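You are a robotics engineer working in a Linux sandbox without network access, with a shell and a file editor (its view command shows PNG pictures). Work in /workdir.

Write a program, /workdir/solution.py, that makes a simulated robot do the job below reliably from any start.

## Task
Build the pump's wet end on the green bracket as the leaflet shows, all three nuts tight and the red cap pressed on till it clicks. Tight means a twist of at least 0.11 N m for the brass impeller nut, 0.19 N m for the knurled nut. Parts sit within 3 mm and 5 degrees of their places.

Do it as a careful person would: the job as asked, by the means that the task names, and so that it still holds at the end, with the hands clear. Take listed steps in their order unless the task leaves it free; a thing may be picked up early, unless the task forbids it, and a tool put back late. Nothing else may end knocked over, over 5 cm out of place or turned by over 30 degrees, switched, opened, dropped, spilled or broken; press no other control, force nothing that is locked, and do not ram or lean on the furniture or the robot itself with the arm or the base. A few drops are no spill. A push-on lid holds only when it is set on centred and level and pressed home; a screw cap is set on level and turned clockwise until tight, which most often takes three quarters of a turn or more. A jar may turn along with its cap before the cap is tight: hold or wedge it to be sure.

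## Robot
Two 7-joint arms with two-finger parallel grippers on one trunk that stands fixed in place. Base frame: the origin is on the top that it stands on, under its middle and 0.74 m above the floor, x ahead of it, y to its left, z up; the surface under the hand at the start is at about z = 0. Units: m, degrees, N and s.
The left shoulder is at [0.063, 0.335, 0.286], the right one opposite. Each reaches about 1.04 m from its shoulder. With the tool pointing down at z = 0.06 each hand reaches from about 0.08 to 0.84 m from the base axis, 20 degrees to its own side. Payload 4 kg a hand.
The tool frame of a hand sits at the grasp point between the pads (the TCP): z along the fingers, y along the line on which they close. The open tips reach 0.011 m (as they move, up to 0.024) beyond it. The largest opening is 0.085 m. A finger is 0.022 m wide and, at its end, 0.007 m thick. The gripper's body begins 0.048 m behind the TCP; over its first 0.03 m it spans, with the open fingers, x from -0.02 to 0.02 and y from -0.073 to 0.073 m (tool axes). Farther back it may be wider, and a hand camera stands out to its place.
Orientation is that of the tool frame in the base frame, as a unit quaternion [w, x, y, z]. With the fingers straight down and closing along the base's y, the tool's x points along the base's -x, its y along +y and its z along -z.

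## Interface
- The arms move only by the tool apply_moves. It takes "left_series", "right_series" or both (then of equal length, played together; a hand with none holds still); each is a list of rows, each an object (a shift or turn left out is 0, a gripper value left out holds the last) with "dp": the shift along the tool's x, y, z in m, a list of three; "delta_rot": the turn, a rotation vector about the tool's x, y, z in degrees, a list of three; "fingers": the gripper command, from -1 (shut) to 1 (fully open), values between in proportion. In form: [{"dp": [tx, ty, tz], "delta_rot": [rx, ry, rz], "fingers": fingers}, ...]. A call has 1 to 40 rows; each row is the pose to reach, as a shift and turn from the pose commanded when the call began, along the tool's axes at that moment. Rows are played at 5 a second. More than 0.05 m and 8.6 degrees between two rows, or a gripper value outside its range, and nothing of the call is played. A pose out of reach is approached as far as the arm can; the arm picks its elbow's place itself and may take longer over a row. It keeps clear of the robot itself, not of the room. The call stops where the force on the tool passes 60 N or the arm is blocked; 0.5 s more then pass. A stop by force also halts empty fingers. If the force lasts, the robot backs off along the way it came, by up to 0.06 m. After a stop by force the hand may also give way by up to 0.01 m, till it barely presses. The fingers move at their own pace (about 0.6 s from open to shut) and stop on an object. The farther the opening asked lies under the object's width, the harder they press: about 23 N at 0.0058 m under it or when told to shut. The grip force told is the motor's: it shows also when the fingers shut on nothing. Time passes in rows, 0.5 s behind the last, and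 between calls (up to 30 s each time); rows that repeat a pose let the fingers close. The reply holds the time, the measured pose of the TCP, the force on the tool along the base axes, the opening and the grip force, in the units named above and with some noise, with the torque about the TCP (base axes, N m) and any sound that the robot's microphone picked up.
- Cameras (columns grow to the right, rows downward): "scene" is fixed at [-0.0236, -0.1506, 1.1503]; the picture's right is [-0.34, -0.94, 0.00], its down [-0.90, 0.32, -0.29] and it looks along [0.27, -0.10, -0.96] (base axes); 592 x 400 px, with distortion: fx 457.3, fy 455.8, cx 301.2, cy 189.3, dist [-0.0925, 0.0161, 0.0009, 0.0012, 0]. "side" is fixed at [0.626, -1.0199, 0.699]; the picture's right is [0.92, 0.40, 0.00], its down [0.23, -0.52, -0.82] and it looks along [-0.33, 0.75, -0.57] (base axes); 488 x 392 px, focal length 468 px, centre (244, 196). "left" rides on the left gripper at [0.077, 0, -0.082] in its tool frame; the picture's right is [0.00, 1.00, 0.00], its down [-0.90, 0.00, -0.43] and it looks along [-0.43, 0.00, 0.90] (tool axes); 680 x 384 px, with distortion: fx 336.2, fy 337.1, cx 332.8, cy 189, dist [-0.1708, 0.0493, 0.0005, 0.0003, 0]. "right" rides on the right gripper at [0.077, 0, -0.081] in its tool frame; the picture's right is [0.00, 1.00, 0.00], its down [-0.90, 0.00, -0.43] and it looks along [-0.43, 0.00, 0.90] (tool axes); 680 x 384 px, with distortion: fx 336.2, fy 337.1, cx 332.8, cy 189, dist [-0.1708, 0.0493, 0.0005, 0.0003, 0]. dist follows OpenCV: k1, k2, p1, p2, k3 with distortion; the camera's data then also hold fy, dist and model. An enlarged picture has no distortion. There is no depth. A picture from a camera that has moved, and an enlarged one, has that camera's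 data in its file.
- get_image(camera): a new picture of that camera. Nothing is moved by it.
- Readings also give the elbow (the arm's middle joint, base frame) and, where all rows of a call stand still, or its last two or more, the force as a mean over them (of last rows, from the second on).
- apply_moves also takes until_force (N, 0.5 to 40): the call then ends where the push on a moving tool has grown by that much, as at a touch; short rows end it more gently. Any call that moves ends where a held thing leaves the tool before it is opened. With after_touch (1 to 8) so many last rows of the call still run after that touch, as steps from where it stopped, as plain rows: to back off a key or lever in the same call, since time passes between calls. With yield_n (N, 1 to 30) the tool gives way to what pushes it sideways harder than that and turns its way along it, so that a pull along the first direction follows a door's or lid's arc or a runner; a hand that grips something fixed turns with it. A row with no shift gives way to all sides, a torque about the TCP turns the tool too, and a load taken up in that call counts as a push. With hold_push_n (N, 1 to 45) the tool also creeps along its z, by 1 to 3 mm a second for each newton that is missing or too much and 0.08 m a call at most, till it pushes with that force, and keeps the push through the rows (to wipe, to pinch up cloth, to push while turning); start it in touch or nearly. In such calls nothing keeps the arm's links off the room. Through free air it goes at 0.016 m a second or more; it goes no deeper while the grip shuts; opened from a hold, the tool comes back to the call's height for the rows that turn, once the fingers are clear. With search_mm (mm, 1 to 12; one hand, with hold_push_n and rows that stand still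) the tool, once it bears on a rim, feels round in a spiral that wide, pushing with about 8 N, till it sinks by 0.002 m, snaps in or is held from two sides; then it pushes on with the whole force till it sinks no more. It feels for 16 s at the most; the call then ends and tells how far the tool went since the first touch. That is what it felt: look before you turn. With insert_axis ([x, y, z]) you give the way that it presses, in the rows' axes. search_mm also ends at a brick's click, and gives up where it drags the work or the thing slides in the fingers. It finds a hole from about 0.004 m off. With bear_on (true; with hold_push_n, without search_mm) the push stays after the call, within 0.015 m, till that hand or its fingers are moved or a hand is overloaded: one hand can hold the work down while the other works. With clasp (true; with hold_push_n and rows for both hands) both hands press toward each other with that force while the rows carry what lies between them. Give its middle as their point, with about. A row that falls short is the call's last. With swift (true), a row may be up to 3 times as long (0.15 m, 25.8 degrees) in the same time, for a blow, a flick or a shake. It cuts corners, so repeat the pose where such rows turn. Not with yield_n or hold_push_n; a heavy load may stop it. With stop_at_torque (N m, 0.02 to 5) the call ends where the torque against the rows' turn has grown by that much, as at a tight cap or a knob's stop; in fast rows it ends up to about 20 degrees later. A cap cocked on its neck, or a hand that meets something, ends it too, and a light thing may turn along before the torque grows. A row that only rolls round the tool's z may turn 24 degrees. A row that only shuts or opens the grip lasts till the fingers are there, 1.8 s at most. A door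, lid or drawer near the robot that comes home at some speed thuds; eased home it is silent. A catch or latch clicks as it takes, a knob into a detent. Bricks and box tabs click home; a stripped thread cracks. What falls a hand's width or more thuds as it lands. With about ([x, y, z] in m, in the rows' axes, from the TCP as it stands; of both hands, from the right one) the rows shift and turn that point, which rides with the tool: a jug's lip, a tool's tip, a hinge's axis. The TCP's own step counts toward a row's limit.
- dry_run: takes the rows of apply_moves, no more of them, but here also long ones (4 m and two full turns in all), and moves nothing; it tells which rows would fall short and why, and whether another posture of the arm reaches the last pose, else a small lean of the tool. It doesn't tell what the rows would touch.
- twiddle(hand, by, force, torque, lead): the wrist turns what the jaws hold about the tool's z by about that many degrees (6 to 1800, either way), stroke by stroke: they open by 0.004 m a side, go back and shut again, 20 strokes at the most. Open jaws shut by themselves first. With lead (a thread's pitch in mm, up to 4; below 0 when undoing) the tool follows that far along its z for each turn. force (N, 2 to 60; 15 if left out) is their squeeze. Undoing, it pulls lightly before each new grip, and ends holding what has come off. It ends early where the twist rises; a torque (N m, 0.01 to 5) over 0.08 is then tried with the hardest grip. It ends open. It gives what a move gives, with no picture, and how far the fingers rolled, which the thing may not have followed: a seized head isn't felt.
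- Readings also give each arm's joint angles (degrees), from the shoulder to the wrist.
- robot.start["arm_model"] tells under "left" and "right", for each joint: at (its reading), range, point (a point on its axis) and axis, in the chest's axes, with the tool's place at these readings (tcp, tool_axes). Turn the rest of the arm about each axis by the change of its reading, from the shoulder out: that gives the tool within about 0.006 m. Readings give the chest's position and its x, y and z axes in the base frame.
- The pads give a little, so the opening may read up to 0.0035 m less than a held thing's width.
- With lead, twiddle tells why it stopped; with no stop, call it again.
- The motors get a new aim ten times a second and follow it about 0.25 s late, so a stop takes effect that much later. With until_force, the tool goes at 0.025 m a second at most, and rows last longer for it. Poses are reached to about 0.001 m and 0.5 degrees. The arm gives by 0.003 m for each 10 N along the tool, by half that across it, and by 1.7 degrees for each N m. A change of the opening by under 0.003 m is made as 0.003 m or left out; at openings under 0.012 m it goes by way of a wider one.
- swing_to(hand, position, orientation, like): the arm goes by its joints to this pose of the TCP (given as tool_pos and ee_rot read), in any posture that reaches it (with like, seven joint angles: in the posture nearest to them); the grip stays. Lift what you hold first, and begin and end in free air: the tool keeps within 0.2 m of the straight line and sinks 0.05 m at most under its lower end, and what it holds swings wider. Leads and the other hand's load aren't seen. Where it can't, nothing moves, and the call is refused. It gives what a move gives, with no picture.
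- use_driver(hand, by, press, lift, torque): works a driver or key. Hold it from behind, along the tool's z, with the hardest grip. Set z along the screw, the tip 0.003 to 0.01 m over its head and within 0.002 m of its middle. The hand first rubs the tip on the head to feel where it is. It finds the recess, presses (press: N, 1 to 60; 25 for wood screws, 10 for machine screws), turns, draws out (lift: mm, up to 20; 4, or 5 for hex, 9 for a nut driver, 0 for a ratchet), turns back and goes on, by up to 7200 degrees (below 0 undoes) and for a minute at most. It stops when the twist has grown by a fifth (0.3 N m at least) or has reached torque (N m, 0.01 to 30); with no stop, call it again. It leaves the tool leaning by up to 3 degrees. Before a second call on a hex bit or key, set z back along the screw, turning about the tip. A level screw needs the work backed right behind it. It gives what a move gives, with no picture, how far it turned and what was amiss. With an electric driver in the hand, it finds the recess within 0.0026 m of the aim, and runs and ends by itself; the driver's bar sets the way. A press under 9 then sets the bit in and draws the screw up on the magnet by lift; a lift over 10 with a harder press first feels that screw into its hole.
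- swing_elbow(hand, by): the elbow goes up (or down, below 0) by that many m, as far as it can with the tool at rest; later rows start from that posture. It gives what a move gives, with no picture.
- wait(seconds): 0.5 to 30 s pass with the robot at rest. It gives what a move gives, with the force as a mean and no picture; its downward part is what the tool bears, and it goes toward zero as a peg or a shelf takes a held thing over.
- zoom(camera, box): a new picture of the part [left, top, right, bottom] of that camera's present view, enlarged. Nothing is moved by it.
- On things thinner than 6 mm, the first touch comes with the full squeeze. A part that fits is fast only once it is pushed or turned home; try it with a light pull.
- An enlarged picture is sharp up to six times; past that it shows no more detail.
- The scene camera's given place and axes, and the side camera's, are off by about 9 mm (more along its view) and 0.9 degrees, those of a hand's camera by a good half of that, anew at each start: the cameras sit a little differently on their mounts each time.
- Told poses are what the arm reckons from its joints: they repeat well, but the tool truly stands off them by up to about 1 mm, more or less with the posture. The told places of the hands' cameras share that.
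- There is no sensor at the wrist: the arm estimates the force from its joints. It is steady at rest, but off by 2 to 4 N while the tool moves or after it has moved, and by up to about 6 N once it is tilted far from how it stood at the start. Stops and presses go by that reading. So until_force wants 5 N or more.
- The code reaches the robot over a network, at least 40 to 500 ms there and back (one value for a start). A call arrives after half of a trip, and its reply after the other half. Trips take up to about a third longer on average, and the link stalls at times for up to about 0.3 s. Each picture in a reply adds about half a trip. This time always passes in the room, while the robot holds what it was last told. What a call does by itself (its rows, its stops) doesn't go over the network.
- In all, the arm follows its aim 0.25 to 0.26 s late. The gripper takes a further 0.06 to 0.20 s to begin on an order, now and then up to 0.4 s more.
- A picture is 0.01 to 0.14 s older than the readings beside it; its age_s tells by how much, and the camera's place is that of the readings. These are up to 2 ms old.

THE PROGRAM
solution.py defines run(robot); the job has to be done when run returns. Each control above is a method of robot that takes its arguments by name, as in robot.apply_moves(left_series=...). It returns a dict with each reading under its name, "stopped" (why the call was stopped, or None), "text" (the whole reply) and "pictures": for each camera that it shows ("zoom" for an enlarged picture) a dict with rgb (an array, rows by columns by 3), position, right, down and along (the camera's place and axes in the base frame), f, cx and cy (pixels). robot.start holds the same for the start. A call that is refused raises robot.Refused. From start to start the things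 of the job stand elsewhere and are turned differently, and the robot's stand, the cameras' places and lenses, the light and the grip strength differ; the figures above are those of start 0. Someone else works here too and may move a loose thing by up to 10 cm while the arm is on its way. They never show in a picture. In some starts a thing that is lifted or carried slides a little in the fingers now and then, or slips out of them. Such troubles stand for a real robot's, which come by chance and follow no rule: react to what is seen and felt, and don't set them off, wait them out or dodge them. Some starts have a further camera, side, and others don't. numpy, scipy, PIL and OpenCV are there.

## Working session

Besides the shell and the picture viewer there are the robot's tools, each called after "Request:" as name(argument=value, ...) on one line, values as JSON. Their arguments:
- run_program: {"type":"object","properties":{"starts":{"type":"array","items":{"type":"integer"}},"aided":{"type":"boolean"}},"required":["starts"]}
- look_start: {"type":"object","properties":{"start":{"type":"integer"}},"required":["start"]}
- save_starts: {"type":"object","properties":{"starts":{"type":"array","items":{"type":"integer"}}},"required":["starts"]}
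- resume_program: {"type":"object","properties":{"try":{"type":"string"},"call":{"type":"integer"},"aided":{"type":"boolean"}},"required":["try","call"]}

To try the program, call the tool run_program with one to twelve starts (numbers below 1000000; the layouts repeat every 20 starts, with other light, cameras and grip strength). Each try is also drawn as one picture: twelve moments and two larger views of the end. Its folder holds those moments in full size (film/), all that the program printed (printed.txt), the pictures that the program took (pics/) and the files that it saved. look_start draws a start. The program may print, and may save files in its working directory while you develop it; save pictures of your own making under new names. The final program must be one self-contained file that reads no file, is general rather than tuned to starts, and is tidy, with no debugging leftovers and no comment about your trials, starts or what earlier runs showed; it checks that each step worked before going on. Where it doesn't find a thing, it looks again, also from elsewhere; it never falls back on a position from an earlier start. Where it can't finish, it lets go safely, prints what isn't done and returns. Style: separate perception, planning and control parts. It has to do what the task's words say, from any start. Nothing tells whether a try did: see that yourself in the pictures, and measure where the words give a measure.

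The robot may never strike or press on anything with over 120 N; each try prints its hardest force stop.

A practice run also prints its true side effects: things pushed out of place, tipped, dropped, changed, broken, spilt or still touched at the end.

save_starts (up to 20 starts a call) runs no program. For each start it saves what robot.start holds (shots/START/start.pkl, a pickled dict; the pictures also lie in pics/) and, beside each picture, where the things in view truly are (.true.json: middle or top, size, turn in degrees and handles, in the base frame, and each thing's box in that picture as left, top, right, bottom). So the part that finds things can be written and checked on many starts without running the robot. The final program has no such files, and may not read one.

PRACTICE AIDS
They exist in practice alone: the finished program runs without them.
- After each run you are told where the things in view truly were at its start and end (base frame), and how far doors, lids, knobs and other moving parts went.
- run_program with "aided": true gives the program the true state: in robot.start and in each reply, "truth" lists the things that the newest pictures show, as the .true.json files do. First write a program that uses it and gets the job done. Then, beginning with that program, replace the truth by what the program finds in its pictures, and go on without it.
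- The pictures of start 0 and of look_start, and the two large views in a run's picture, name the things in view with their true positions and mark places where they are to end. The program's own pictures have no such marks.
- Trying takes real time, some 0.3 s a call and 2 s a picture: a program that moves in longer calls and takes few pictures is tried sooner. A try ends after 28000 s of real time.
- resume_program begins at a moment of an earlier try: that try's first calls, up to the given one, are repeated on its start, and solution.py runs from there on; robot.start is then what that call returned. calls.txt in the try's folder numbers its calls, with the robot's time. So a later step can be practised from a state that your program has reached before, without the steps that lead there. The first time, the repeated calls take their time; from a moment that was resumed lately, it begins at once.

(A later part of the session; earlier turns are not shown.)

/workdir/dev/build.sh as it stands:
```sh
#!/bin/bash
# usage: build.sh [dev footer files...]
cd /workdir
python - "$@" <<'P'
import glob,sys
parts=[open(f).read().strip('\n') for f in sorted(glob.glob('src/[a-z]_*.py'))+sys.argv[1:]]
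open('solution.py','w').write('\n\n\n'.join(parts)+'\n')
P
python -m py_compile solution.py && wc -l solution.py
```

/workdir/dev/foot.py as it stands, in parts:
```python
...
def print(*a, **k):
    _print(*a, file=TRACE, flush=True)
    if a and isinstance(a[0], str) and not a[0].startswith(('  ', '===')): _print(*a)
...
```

View /workdir/runs/069_start424/film.png

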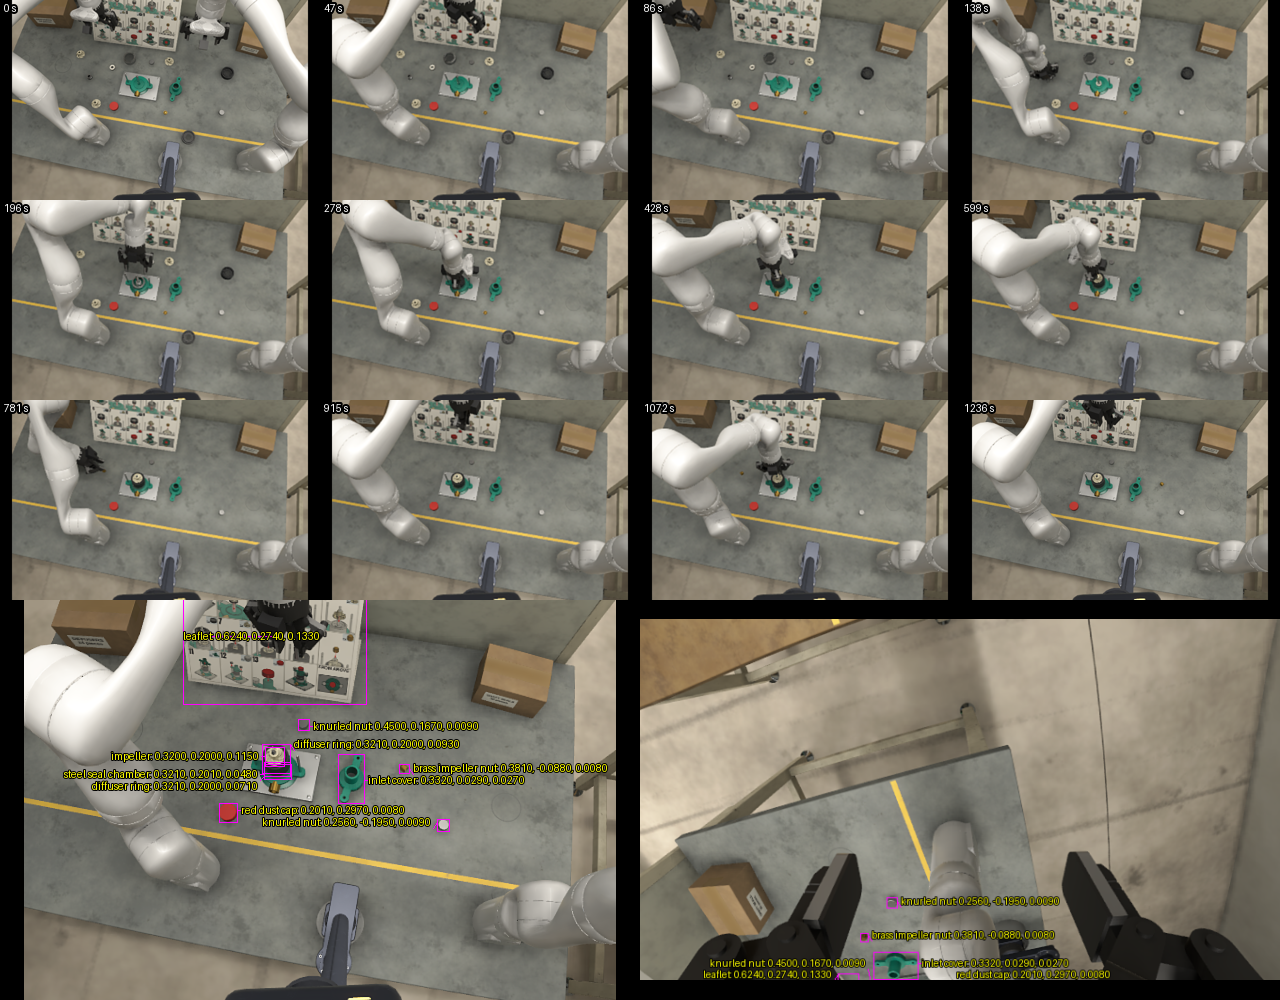

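```bash
cd /workdir && ls runs/069_start424 && ls runs/069_start424/pics | wc -l && cat runs/069_start424/printed.txt && head -3 runs/069_start424/calls.txt && grep -n "left the tool\|stopped\|thud" runs/069_start424/calls.txt | head -40; cat dev/dbg.py dev/foot.py | head -150
```

```text
calls.txt
film
film.png
pics
printed.txt
solution.py
554
Trouble with the impeller: the impeller left the fingers.
Trouble with the brass nut: the brass nut left the fingers.
Trouble with the brass nut: it does not go down.
Trouble with the brass nut: the brass nut left the fingers.
Trouble with the brass nut: the brass nut left the fingers.
Trouble with the brass nut: it is no longer as it was.
Trouble with the brass nut: it is no longer as it was.
Trouble with the brass nut: it is no longer as it was.
Trouble with the brass nut: it is no longer as it was.
Trouble with the brass nut: it lies askew in the fingers.
Trouble with the brass nut: the brass nut left the fingers.
Trouble with the brass nut: it is no longer as it was.
Trouble with the brass nut: it is no longer as it was.
Trouble with the brass nut: it is no longer as it was.
Stopping: the brass nut could not be managed.
Not done: brass nut, inlet cover, knurled nut, knurled nut, red cap.
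1 0.1 s get_image
2 0.3 s get_image
3 0.5 s get_image

# ---- dev only ----
import pickle, time, traceback
np.set_printoptions(legacy='1.25', suppress=True, precision=2, linewidth=200)
LOG = []
def overlay(view, shape, pose, im=None, col=(0, 0, 255)):
    if im is None:
        im = view.rgb[:, :, ::-1].copy()
        cs, _ = cv2.findContours(1 - view.clear, cv2.RETR_LIST, cv2.CHAIN_APPROX_SIMPLE); cv2.drawContours(im, cs, -1, (255, 128, 0), 1)
    if shape is not None:
        _, px, n = view.edges(shape, pose)
        for p in px: cv2.circle(im, (int(p[0] * 16), int(p[1] * 16)), 14, col, -1, cv2.LINE_AA, 4)
    return im
def short(h):
    r = h.link.readings; s = h.side
    return f"t={r['time']} p={h.pose.p*1e3} yaw={h.pose.yaw:.1f} F={r[s+'_force']} Tz={r[s+'_ft_torque'][2]} w={h.width} gf={r[s+'_grip_force']} q={np.round(r[s+'_joint angles']).astype(int).tolist()}"
def extra(reply):
    return {k: v for k, v in reply.items() if not k.startswith(('left_', 'right_', 'chest')) and k not in ('text', 'pictures', 'truth', 'time', 'arm_model') and v is not None}
def pack(tag, view, **more):
    l = view.lens
    if len(LOG) > 350: return
    LOG.append(dict(tag=tag, rgb=view.rgb, focal=l.focal, centre=l.centre, bend=l.bend, camera=(view.camera.p, view.camera.R),
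                    tool=(view.tool.p, view.tool.R) if view.tool else None, clear=np.packbits(view.clear), **more))
def save():
    pickle.dump(LOG, open('log.pkl', 'wb'))
import sys, os
VERBOSE = True
_call = Link.call
def call(self, name, **a):
    t = time.time()
    r = _call(self, name, **a); self.count = getattr(self, 'count', 0) + 1
    if r.get('truth'): globals()['TRUTH'] = r['truth']
    if name in ('zoom', 'get_image', 'wait'): return r
    if name == 'dry_run':
        if 'short' in r['text']: print(f'  #{self.count} dry', r['text'][:200])
        return r
    s = a.get('hand') or [k for k in a if k.endswith('_series')][0][:-7]
    o = {k: (round(v, 2) if isinstance(v, float) else v) for k, v in a.items() if not k.endswith('_series') and k not in ('hand', 'position', 'orientation', 'like')}
    w, x, y, z = r[s+'_ee_rot']; P = Pose(r[s+'_tool_pos'], Rotation.from_quat([x, y, z, w]).as_matrix())
    e = {k: (v[:110] if isinstance(v, str) else v) for k, v in extra(r).items()}
    e.update({k: v for k, v in r.items() if 'out of reach' in k})
    e = {k: v for k, v in e.items() if 'joints allow' not in k}
    print(f"  #{self.count} t={r['time']} {name[:5]} {s[0]} n={len(a.get(s+'_series', []))} {o or ''} p={(P.p*1e3).round(1).tolist()} yaw={wrap(P.yaw):.1f} F={r[s+'_force']} w={r[s+'_grip_width']*1e3:.1f} q={np.round(r[s+'_joint angles']).astype(int).tolist()} {e or ''}")
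    return r
Link.call = call
def show(t): return 'None' if t is None else f"{t.kind.name}{round(t.kind.attitude.tilt) or ''} {(t.pose.p*1e3).round(1).tolist()} yaw={wrap(t.pose.yaw):.1f} tilt={min(t.pose.tilt,180-t.pose.tilt):.1f} s={t.score:.2f}"
def P2(p): return (p.p, p.R)
def wrapf(name, after):
    f = globals()[name]
    def g(*a, **k):
        r = f(*a, **k); after(r, *a, **k); return r
    globals()[name] = g
def a_rec(r, view, guesses, *a, **k):
    print('  recognise', [(g.kind.name[:5], round(g.score, 2)) for g in guesses[:2]], (guesses[0].pose.p[:2]*1e3).round().tolist(), '->', show(r), true_near(r.kind, r.pose) if r else true_near(guesses[0].kind, guesses[0].pose))
    pack('rec', view, guesses=[(g.kind.name, P2(g.pose), g.score) for g in guesses], **(dict(kind=r.kind.name, lie=round(r.kind.attitude.tilt), pose=P2(r.pose), score=r.score) if r else {}))
wrapf('recognise', a_rec)
TRUTH = None
def true_near(kind, pose):
    T = TRUTH['things'] if isinstance(TRUTH, dict) else TRUTH or []
    mid = pose.out([0, 0, kind.height / 2])
    T = [t for t in T if {'seal chamber': 'chamber', 'inlet cover': 'cover'}.get(kind.name, kind.name.split()[0]) in t['name']]
    if not T: return ''
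    t = min(T, key=lambda t: length(np.array(t['centre']) - mid))
    return f" | true-est {((np.array(t['centre']) - mid)*1e3).round(1).tolist()} tilt {t.get('tilt')}"
def a_held(r, view, thing):
    print('  held', show(r), 'was', (thing.pose.p*1e3).round(1).tolist(), round(wrap(thing.pose.yaw), 1), true_near(r.kind, view.tool @ r.pose)); pack('held', view, kind=r.kind.name, pose=P2(view.tool @ r.pose), score=r.score, before=P2(thing.pose))
wrapf('fit_held', a_held)
def a_seat(r, view, kind, seat, others):
    print('  seated', show(r), 'off', ((r.pose.p-seat.p)*1e3).round(1).tolist(), true_near(kind, r.pose)); pack('seated', view, kind=r.kind.name, pose=P2(r.pose), score=r.score, seat=P2(seat), others=[(o.kind.name, P2(o.pose)) for o in others])
wrapf('fit_seated', a_seat)
def a_cal(r, view, shape, near, span):
    print('  cal', show(r)); pack('cal', view, kind='bracket', pose=P2(r.pose), score=r.score, near=P2(near))
wrapf('fit_bracket_closely', a_cal)
def a_refit(r, view, shape, known):
    print('  refit', ((r.p-known.p)*1e3).round(2).tolist(), round(wrap(r.yaw-known.yaw), 2), round(match_score([view], shape, r), 2)); pack('refit', view, kind='bracket', pose=P2(r), known=P2(known))
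wrapf('refit_bracket', a_refit)
wrapf('solve_mount', lambda r, *a: print('  mount', r[0].p*1e3, rotvec_of(r[0].R), 'bracket', r[1].p*1e3, round(wrap(r[1].yaw), 2), 'miss', round(r[2]*1e3, 2)))
def a_fb(r, views):
    print('  find_bracket', None if r is None else (r.p*1e3, round(wrap(r.yaw), 1)))
    for v in views: pack('fb', v)
wrapf('find_bracket', a_fb)
def a_leaf(r, views, near, span, turns):
    print('  leaflet', r[0].p*1e3, round(wrap(r[0].yaw), 1), round(r[1], 2))
    if span > .1:
        for v in views: pack('leaf', v, near=P2(near))
wrapf('fit_leaflet', a_leaf)
_scan = Scout.scan
def scan(self, hand, views):
    for v in views: pack('scan', v, leaflet=P2(self.room.leaflet), bracket=P2(self.room.bracket))
    t = time.time(); _scan(self, hand, views)
    print('  scan', len(views), round(time.time()-t, 1), 's; missing', {k.name: self.missing(k) for k in PARTS if self.missing(k)})
Scout.scan = scan
_sc = Picker.spot_closely
def spot_closely(self, hand, grasp):
    g = _sc(self, hand, grasp); print('  close', show(g.thing), true_near(g.thing.kind, g.thing.pose)); return g
Picker.spot_closely = spot_closely
_take = Picker.take
def take(self, hand, grasp):
    print(f'  take {grasp.side} lean={grasp.lean} yaw={wrap(grasp.yaw):.0f} cost={grasp.cost:.0f} suits={grasp.suits}'); return _take(self, hand, grasp)
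Picker.take = take
_do = Job.do
def do(self, step):
    print(f'=== step {STEPS.index(step)} {step.kind.name} call {self.crew.link.count} real {time.time()-T0:.0f}')
    snapshot(self, STEPS.index(step))
    _do(self, step)
Job.do = do
def snapshot(job, i):
    r = job.room; th = lambda L: [(t.kind.name, P2(t.pose), t.score) for t in L]
    pickle.dump(dict(i=i, count=job.crew.link.count, bracket=P2(r.bracket), leaflet=P2(r.leaflet), cartons=dict(r.cartons), loose=th(r.loose), built=th(r.built), active=job.crew.active and job.crew.active.side,
        hands={s: dict(lens=h.lens.__dict__, told_mount=P2(h.told_mount), mount_error=P2(h.mount_error), bracket=h.bracket and P2(h.bracket), aim=P2(h.aim), opening=h.opening, parking=P2(h.arm.parking)) for s, h in job.crew.hands.items()}), open(f'state{i}.pkl', 'wb'))
_run = run
T0 = time.time()
RESUME = globals().get('RESUME')
_print = print
TRACE = open('trace.txt', 'w')
def print(*a, **k):
    _print(*a, file=TRACE, flush=True)
    if a and isinstance(a[0], str) and not a[0].startswith(('  ', '===')): _print(*a)
def resumed(robot):
    S = pickle.load(open(RESUME, 'rb')); K = {k.name: k for k in PARTS}
    pics = {c: robot.get_image(camera=c)['pictures'][c] for c in ('left', 'right', 'scene')}
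    robot.start = {**robot.start, **robot.wait(seconds=0.5), 'pictures': pics}
    def prepare(job):
        r = job.room; r.bracket, r.leaflet = Pose(*S['bracket']), Pose(*S['leaflet']); job.crew.link.count = S['count'] + 4; r.cartons.update(S.get('cartons', {}))
        r.loose[:] = [Thing(K[n], Pose(*p), *s) for n, p, *s in S['loose']]; r.fitted = dict(zip(STEPS, [Thing(K[n], Pose(*p)) for n, p, *s in S['built']]))
        for s, h in job.crew.hands.items():
            d = S['hands'][s]; h.told_mount, h.mount_error, h.aim, h.opening = Pose(*d['told_mount']), Pose(*d['mount_error']), Pose(*d['aim']), d['opening']
            h.bracket = d['bracket'] and Pose(*d['bracket'])
        for s, h in job.crew.hands.items():
            o = job.crew.other(h); h.arm.parking = Pose(*S['hands'][s]['parking']) if 'parking' in S['hands'][s] else plan_parking(h.arm, r, o.arm)
        for s, h in job.crew.hands.items():
            o = job.crew.other(h).arm; h.arm.neighbour = o.skeleton(o.elbow(o.posture(o.parking)), o.parking)
        job.crew.active = S['active'] and job.crew.hands[S['active']]
    Job.prepare = prepare
    do1 = Job.do
    Job.do = lambda self, step: do1(self, step) if STEPS.index(step) >= S['i'] else None
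def run(robot):
    global T0; T0 = time.time()
    try:
        if RESUME: resumed(robot)
        _run(robot)
    except Exception: _print(traceback.format_exc()[-900:]); print('  ' + traceback.format_exc())
    print('real', round(time.time()-T0), 'cpu', round(time.process_time())); save()
```

```bash
cd /workdir && ls runs/069_start424/pics | head -6; ls runs/069_start424/pics | tail -6; sed -n 290,793p runs/069_start424/calls.txt | awk '{printf "%s:%s:%s ", $1,$2,substr($4,1,5)}' | fold -w 220 | head -60; cat dev/tr.sh
```

```text
000_left.json
000_left.png
000_right.json
000_right.png
000_scene.json
000_scene.png
822_left.json
822_left.png
845_zoom.json
845_zoom.png
846_zoom.json
846_zoom.png
290:438.9:apply 291:439.0:zoom 292:439.2:zoom 293:440.3:dry_r 294:444.8:apply 295:444.9:zoom 296:445.2:get_i 297:447.6:apply 298:448.9:apply 299:449.0:zoom 300:450.8:apply 301:451.8:apply 302:452.0:zoom 303:453.5:apply 3
04:454.7:apply 305:456.2:apply 306:458.0:apply 307:458.3:dry_r 308:461.7:apply 309:461.9:zoom 310:462.1:zoom 311:462.3:zoom 312:462.5:zoom 313:463.8:zoom 314:464.4:zoom 315:465.0:zoom 316:465.5:zoom 317:466.1:zoom 318:46
6.7:dry_r 319:471.9:apply 320:472.1:zoom 321:472.3:zoom 322:472.5:zoom 323:472.7:zoom 324:474.2:zoom 325:474.7:zoom 326:475.2:zoom 327:475.7:zoom 328:476.1:zoom 329:476.6:zoom 330:476.8:zoom 331:478.0:dry_r 332:484.1:app
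ly 333:484.2:zoom 334:484.9:zoom 335:485.6:get_i 336:488.0:apply 337:489.2:apply 338:489.4:zoom 339:491.1:apply 340:492.1:apply 341:492.3:zoom 342:493.8:apply 343:494.9:apply 344:502.1:apply 345:502.2:zoom 346:502.5:zoom
 347:503.9:apply 348:505.0:apply 349:505.8:apply 350:506.8:apply 351:508.1:apply 352:508.9:apply 353:526.2:apply 354:527.0:apply 355:529.5:apply 356:529.6:zoom 357:529.8:zoom 358:531.2:apply 359:532.6:apply 360:534.0:app
ly 361:535.5:apply 362:536.9:apply 363:538.3:apply 364:539.8:apply 365:541.2:apply 366:542.3:apply 367:543.1:apply 368:544.2:apply 369:545.5:apply 370:546.4:apply 371:563.6:apply 372:564.4:apply 373:568.1:apply 374:568.2
:zoom 375:568.5:zoom 376:569.9:apply 377:571.3:apply 378:572.7:apply 379:574.1:apply 380:575.6:apply 381:577.0:apply 382:578.1:apply 383:579.0:apply 384:580.0:apply 385:581.2:apply 386:582.0:apply 387:599.0:apply 388:599
.9:apply 389:601.1:apply 390:601.3:dry_r 391:606.9:apply 392:608.5:apply 393:609.4:apply 394:610.4:apply 395:611.5:apply 396:612.4:apply 397:613.6:apply 398:614.6:apply 399:615.5:dry_r 400:617.1:apply 401:617.2:zoom 402:
618.0:get_i 403:620.5:apply 404:621.7:apply 405:621.8:zoom 406:623.6:apply 407:624.7:apply 408:624.8:zoom 409:626.2:apply 410:627.2:apply 411:628.0:apply 412:629.2:apply 413:631.0:apply 414:632.6:apply 415:635.9:apply 41
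6:636.0:zoom 417:638.9:apply 418:639.0:zoom 419:642.8:apply 420:643.0:zoom 421:647.8:apply 422:647.9:zoom 423:648.4:dry_r 424:651.0:apply 425:651.1:zoom 426:651.3:zoom 427:651.5:zoom 428:651.7:zoom 429:653.4:zoom 430:654
.1:zoom 431:654.8:zoom 432:655.4:zoom 433:656.1:zoom 434:656.4:zoom 435:657.1:zoom 436:657.7:zoom 437:658.0:zoom 438:659.3:dry_r 439:663.1:apply 440:663.3:zoom 441:664.0:get_i 442:666.4:apply 443:667.6:apply 444:669.3:ap
ply 445:670.3:apply 446:671.8:apply 447:672.8:apply 448:675.7:apply 449:676.0:dry_r 450:676.3:dry_r 451:676.5:dry_r 452:676.7:dry_r 453:682.4:apply 454:684.0:apply 455:685.9:apply 456:687.1:apply 457:688.1:apply 458:692.
2:apply 459:697.0:swing 460:697.1:dry_r 461:701.0:apply 462:701.1:zoom 463:701.9:zoom 464:702.6:get_i 465:705.1:apply 466:706.4:apply 467:706.5:zoom 468:708.2:apply 469:709.3:apply 470:709.4:zoom 471:711.0:apply 472:712.
2:apply 473:713.6:apply 474:715.5:apply 475:717.1:apply 476:722.4:apply 477:722.5:zoom 478:725.4:apply 479:725.5:zoom 480:729.3:apply 481:729.4:zoom 482:734.2:apply 483:734.4:zoom 484:734.9:dry_r 485:737.5:apply 486:737.
6:zoom 487:737.8:zoom 488:738.0:zoom 489:738.2:zoom 490:739.8:zoom 491:740.4:zoom 492:741.0:zoom 493:741.6:zoom 494:742.1:zoom 495:742.5:zoom 496:743.1:zoom 497:743.6:zoom 498:743.9:zoom 499:745.8:dry_r 500:751.2:apply 5
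01:752.9:apply 502:753.0:zoom 503:753.7:get_i 504:756.2:apply 505:757.4:apply 506:759.0:apply 507:760.1:apply 508:761.5:apply 509:762.5:apply 510:763.6:dry_r 511:769.4:apply 512:771.3:apply 513:772.1:apply 514:773.4:appl
y 515:774.4:apply 516:775.5:dry_r 517:781.0:apply 518:783.1:apply 519:783.2:zoom 520:783.9:get_i 521:786.2:apply 522:787.5:apply 523:789.1:apply 524:790.2:apply 525:791.6:apply 526:792.6:apply 527:796.6:apply 528:799.1:s
wing 529:799.4:dry_r 530:799.6:dry_r 531:799.8:dry_r 532:806.0:apply 533:809.2:apply 534:811.1:apply 535:812.7:apply 536:813.9:apply 537:818.6:apply 538:823.3:swing 539:823.6:dry_r 540:827.6:apply 541:827.7:zoom 542:828.
5:zoom 543:830.9:apply 544:832.7:dry_r 545:839.5:apply 546:839.6:zoom 547:840.4:get_i 548:843.5:apply 549:844.7:apply 550:846.4:apply 551:847.4:apply 552:848.8:apply 553:849.9:apply 554:852.8:apply 555:855.4:swing 556:85
5.6:dry_r 557:855.9:dry_r 558:856.1:dry_r 559:861.6:apply 560:864.3:apply 561:866.3:apply 562:867.1:apply 563:868.5:apply 564:869.7:apply 565:874.5:apply 566:878.8:swing 567:879.0:dry_r 568:882.8:apply 569:883.0:zoom 570
:883.7:zoom 571:886.3:apply 572:887.9:dry_r 573:895.0:apply 574:895.1:zoom 575:895.8:get_i 576:898.3:apply 577:899.5:apply 578:901.0:apply 579:902.6:apply 580:904.0:apply 581:905.7:apply 582:906.7:apply 583:908.1:apply 5
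84:909.2:apply 585:912.1:apply 586:915.5:swing 587:915.7:dry_r 588:916.0:dry_r 589:916.2:dry_r 590:921.7:apply 591:924.5:apply 592:926.7:apply 593:927.6:apply 594:929.0:apply 595:930.1:apply 596:934.1:apply 597:938.6:swi
ng 598:938.8:dry_r 599:942.7:apply 600:942.8:zoom 601:945.4:apply 602:947.0:apply 603:952.9:apply 604:953.0:zoom 605:955.9:apply 606:956.0:zoom 607:959.8:apply 608:959.9:zoom 609:964.8:apply 610:964.9:zoom 611:965.3:dry_
r 612:968.0:apply 613:968.1:zoom 614:968.3:zoom 615:968.5:zoom 616:968.8:zoom 617:970.4:zoom 618:971.0:zoom 619:971.6:zoom 620:972.2:zoom 621:972.8:zoom 622:973.1:zoom 623:973.7:zoom 624:974.2:zoom 625:975.5:dry_r 626:98
0.4:apply 627:980.5:zoom 628:982.9:apply 629:984.5:apply 630:990.2:apply 631:990.4:zoom 632:993.2:apply 633:993.3:zoom 634:997.1:apply 635:997.3:zoom 636:1002.1:apply 637:1002.2:zoom 638:1002.6:dry_r 639:1005.3:apply 640
:1005.4:zoom 641:1005.6:zoom 642:1005.8:zoom 643:1006.0:zoom 644:1007.5:zoom 645:1008.1:zoom 646:1008.8:zoom 647:1009.4:zoom 648:1010.0:zoom 649:1010.3:zoom 650:1011.1:zoom 651:1011.6:zoom 652:1013.0:dry_r 653:1016.8:app
ly 654:1017.0:zoom 655:1017.7:zoom 656:1018.5:get_i 657:1020.9:apply 658:1022.1:apply 659:1022.2:zoom 660:1024.0:apply 661:1025.0:apply 662:1025.2:zoom 663:1026.7:apply 664:1027.8:apply 665:1031.8:apply 666:1031.9:zoom 6
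67:1033.1:apply 668:1033.3:dry_r 669:1038.3:apply 670:1039.8:apply 671:1040.6:apply 672:1041.7:apply 673:1042.8:apply 674:1043.7:apply 675:1045.1:apply 676:1046.1:apply 677:1046.9:dry_r 678:1050.1:apply 679:1050.3:zoom 6
80:1051.1:get_i 681:1053.6:apply 682:1054.8:apply 683:1054.9:zoom 684:1056.7:apply 685:1057.8:apply 686:1057.9:zoom 687:1059.3:apply 688:1060.4:apply 689:1061.9:apply 690:1063.7:apply 691:1065.4:apply 692:1069.1:apply 69
3:1069.2:zoom 694:1072.0:apply 695:1072.2:zoom 696:1076.0:apply 697:1076.1:zoom 698:1081.0:apply 699:1081.1:zoom 700:1081.6:dry_r 701:1084.2:apply 702:1084.3:zoom 703:1084.5:zoom 704:1084.8:zoom 705:1085.0:zoom 706:1086.
7:zoom 707:1087.3:zoom 708:1088.0:zoom 709:1088.7:zoom 710:1089.3:zoom 711:1089.7:zoom 712:1090.3:zoom 713:1091.0:zoom 714:1091.6:zoom 715:1092.7:dry_r 716:1096.4:apply 717:1096.5:zoom 718:1097.3:get_i 719:1099.6:apply 7
20:1100.9:apply 721:1102.5:apply 722:1103.5:apply 723:1104.8:apply 724:1105.8:apply 725:1108.8:apply 726:1109.1:dry_r 727:1112.9:apply 728:1114.8:apply 729:1116.0:apply 730:1117.0:apply 731:1118.4:dry_r 732:1122.8:apply 
733:1123.0:zoom 734:1123.8:zoom 735:1126.3:apply 736:1128.2:dry_r 737:1132.6:apply 738:1132.8:zoom 739:1133.5:get_i 740:1135.9:apply 741:1137.1:apply 742:1138.7:apply 743:1139.8:apply 744:1141.2:apply 745:1142.2:apply 74
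6:1145.4:apply 747:1149.8:swing 748:1150.1:dry_r 749:1150.4:dry_r 750:1150.6:dry_r 751:1150.8:dry_r 752:1156.3:apply 753:1158.1:apply 754:1160.0:apply 755:1161.2:apply 756:1162.2:apply 757:1166.4:apply 758:1170.9:swing 7
59:1171.0:dry_r 760:1174.9:apply 761:1175.0:zoom 762:1175.8:zoom 763:1178.2:apply 764:1179.9:dry_r 765:1186.2:apply 766:1186.3:zoom 767:1187.1:get_i 768:1189.5:apply 769:1190.8:apply 770:1192.4:apply 771:1193.5:apply 772
:1194.9:apply 773:1196.0:apply 774:1198.9:apply 775:1201.4:swing 776:1201.7:dry_r 777:1201.9:dry_r 778:1202.2:dry_r 779:1207.6:apply 780:1210.8:apply 781:1212.8:apply 782:1213.7:apply 783:1214.9:apply 784:1215.9:apply 78
5:1220.0:apply 786:1224.7:swing 787:1224.9:dry_r 788:1228.7:apply 789:1228.9:zoom 790:1229.6:zoom 791:1232.1:apply 792:1233.1:apply 793:1235.8:apply #!/bin/bash
# usage: tr.sh run_folder from_regex [lines] [width]
sed -n "/$2/,\$p" /workdir/runs/$1/trace.txt | sed "s/ q=\[[^]]*\]//; s/'stopped': 'stopped in row [0-9]* ([a-z]* hand): the force on the tool changed by as much as was asked[^']*'/TOUCH/; s/'stopped in row [0-9]* ([a-z]* hand)': '[^']*'//; s/'force': 15, //; s/ F=\[[^,]*,[^,]*, / Fz=/; s/ n=[0-9]*//; s/'stopped': 'the twist at the wrist rose to the torque asked for'/TWIST/; s/'until_force': /uf/; s/'fingers rolled'/roll/; s/ t=[0-9.]*//; s/ apply//" | cut -c1-${4:-200} | head -${3:-60}
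```

```bash
cd /workdir && cat > tmp/sheet.py <<'E'
import sys,glob,cv2,numpy as np,os
run,a,b,out=sys.argv[1],int(sys.argv[2]),int(sys.argv[3]),sys.argv[4]
fs=[f for f in sorted(glob.glob(f'runs/{run}/pics/*.png')) if a<=int(os.path.basename(f)[:3])<=b]
ims=[]
for f in fs:
    im=cv2.resize(cv2.imread(f),(340,192),interpolation=cv2.INTER_AREA); cv2.putText(im,os.path.basename(f)[:-4],(3,14),0,0.5,(0,255,255),1); ims.append(im)
n=5
while len(ims)%n: ims.append(np.zeros_like(ims[0]))
cv2.imwrite(out,np.vstack([np.hstack(ims[i:i+n]) for i in range(0,len(ims),n)]))
print(len(fs))
E
ls runs/069_start424/pics/*.png | xargs -n1 basename | sed 's/.png//' | tr '\n' ' ' | fold -w 220 | tail -14; dev/build.sh dev/dbg.py dev/foot.py
```

```text
000_left 000_right 000_scene 000_side 001_scene 002_side 003_left 004_right 018_zoom 022_zoom 026_zoom 029_zoom 033_left 036_zoom 037_zoom 038_zoom 039_zoom 041_zoom 042_zoom 043_zoom 044_zoom 045_zoom 046_zoom 047_zoom 
048_zoom 049_zoom 051_zoom 052_zoom 053_zoom 054_zoom 055_zoom 059_zoom 060_zoom 061_zoom 062_zoom 063_zoom 064_zoom 068_zoom 069_left 072_zoom 076_zoom 082_zoom 083_zoom 090_zoom 094_zoom 095_left 098_zoom 102_zoom 107_
zoom 108_zoom 117_zoom 120_zoom 122_left 125_zoom 128_zoom 133_zoom 134_zoom 143_zoom 147_zoom 148_left 151_zoom 155_zoom 160_zoom 161_zoom 174_zoom 175_zoom 179_zoom 180_left 183_zoom 186_zoom 191_zoom 192_zoom 204_zoom
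 207_zoom 208_left 211_zoom 215_zoom 223_zoom 224_zoom 225_zoom 226_zoom 227_zoom 229_zoom 230_zoom 233_zoom 234_left 237_zoom 240_zoom 245_zoom 246_zoom 253_zoom 257_zoom 258_zoom 261_zoom 262_left 265_zoom 268_zoom 273
_zoom 274_zoom 285_zoom 288_zoom 289_left 293_zoom 296_zoom 307_zoom 308_left 312_zoom 315_zoom 320_zoom 321_zoom 328_zoom 329_zoom 332_zoom 333_left 336_zoom 340_zoom 347_zoom 348_zoom 349_zoom 350_zoom 351_zoom 352_zoo
m 353_zoom 354_zoom 355_zoom 358_zoom 359_zoom 360_zoom 361_zoom 362_zoom 363_zoom 364_zoom 365_zoom 367_zoom 368_zoom 369_zoom 372_zoom 373_zoom 374_left 377_zoom 380_zoom 385_zoom 386_zoom 397_zoom 398_zoom 416_zoom 41
7_zoom 444_zoom 445_left 448_zoom 451_zoom 460_zoom 462_zoom 464_zoom 466_zoom 469_zoom 470_zoom 471_zoom 472_zoom 473_zoom 474_zoom 475_zoom 476_zoom 477_zoom 478_zoom 479_zoom 480_zoom 481_zoom 484_zoom 485_left 507_zo
om 508_zoom 510_left 513_zoom 516_zoom 523_zoom 525_zoom 527_zoom 529_zoom 532_zoom 533_zoom 534_zoom 535_zoom 536_zoom 538_zoom 539_zoom 540_zoom 541_zoom 542_zoom 543_zoom 544_zoom 545_zoom 549_zoom 550_left 567_zoom 5
68_left 590_zoom 591_zoom 595_zoom 596_left 619_zoom 620_zoom 624_zoom 625_left 651_zoom 655_zoom 657_zoom 659_zoom 662_zoom 665_zoom 666_zoom 667_zoom 668_zoom 669_zoom 670_zoom 671_zoom 672_zoom 673_zoom 674_zoom 675_z
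oom 676_zoom 679_zoom 683_zoom 685_zoom 687_zoom 689_zoom 692_zoom 693_zoom 694_zoom 695_zoom 696_zoom 697_zoom 698_zoom 699_zoom 700_zoom 701_zoom 702_zoom 703_zoom 707_zoom 708_zoom 709_left 712_zoom 715_zoom 719_zoom 
732_zoom 733_left 736_zoom 739_zoom 746_zoom 749_zoom 751_zoom 753_zoom 756_zoom 757_zoom 758_zoom 759_zoom 760_zoom 761_zoom 762_zoom 763_zoom 764_zoom 765_zoom 766_zoom 767_zoom 768_zoom 771_zoom 772_left 787_zoom 788_
zoom 793_zoom 794_left 816_zoom 817_zoom 821_zoom 822_left 845_zoom 846_zoom 2735 solution.py
```

Request:
run_program(starts=[424], aided=true)

```text
start 424: the program ran to its end; ended at 1285 s after 525 calls; force stops 0; side effects: none; picture: runs/070_start424/film.png
truly, at the start (base frame, m): ceramic seal ring middle [0.392, 0.352, 0.005], turned 25.0 degrees; spring seal middle [0.324, 0.45, 0.008], turned 96.0 degrees; steel seal chamber middle [0.451, 0.277, 0.014], turned 22.0 degrees; impeller middle [0.473, 0.083, 0.011], turned -172.0 degrees; impeller middle [0.438, 0.532, 0.011], turned -170.0 degrees; impeller middle [0.199, 0.384, 0.011], turned 50.0 degrees; diffuser ring middle [0.456, -0.203, 0.013], turned 32.0 degrees; diffuser ring middle [0.118, -0.062, 0.013], turned -129.0 degrees; inlet cover middle [0.332, 0.029, 0.027], turned 171.0 degrees; brass impeller nut middle [0.212, 0.057, 0.008], turned 63.0 degrees; knurled nut middle [0.45, 0.167, 0.009], turned 14.0 degrees; knurled nut middle [0.256, -0.195, 0.009], turned -138.0 degrees; red dust cap middle [0.201, 0.297, 0.008], turned -97.0 degrees; leaflet middle [0.624, 0.274, 0.133], turned -89.0 degrees
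truly, at the end (base frame, m): ceramic seal ring middle [0.321, 0.2, 0.038], turned -154.0 degrees; spring seal middle [0.32, 0.2, 0.051], turned -2.0 degrees; steel seal chamber middle [0.321, 0.2, 0.048], turned 112.0 degrees; impeller middle [0.32, 0.2, 0.092], turned -91.0 degrees; impeller middle [0.32, 0.2, 0.07], turned 29.0 degrees; impeller middle [0.32, 0.2, 0.114], turned -30.0 degrees; diffuser ring middle [0.32, 0.2, 0.071], turned -45.0 degrees; diffuser ring middle [0.32, 0.2, 0.093], turned -161.0 degrees; inlet cover middle [0.32, 0.201, 0.129], turned 90.0 degrees; brass impeller nut middle [0.32, 0.2, 0.134], turned 157.0 degrees; knurled nut middle [0.32, 0.252, 0.126], turned 21.0 degrees; knurled nut middle [0.32, 0.148, 0.127], turned 104.0 degrees; red dust cap middle [0.32, 0.201, 0.152], turned -158.0 degrees; leaflet middle [0.624, 0.274, 0.133], turned -89.0 degrees
Trouble with the diffuser ring: the diffuser ring left the fingers.
The wet end is built.
real 664 cpu 65
```

```bash
cd /workdir && python - <<'E'
import glob,cv2,numpy as np,os
def sheet(nums,out,n=4,size=(400,226)):
    ims=[]
    for k in nums:
        f=glob.glob(f'runs/069_start424/pics/{k:03d}_*.png')[0]
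        im=cv2.resize(cv2.imread(f),size,interpolation=cv2.INTER_AREA); cv2.putText(im,os.path.basename(f)[:-4],(3,14),0,0.5,(0,255,255),1); ims.append(im)
    while len(ims)%n: ims.append(np.zeros_like(ims[0]))
    cv2.imwrite(out,np.vstack([np.hstack(ims[i:i+n]) for i in range(0,len(ims),n)]))
sheet([320,328,329,332,336,340,372,373,377,380,385,386,397,398,416,417,444,448,451,460],'tmp/a.png')
sheet([484,507,508,513,516,549,567,590,591,595,619,620,624,651,679,707,708,719,771,787,788,793,816,817,821,845,846],'tmp/b.png')
E
```

```text
(no output)
```

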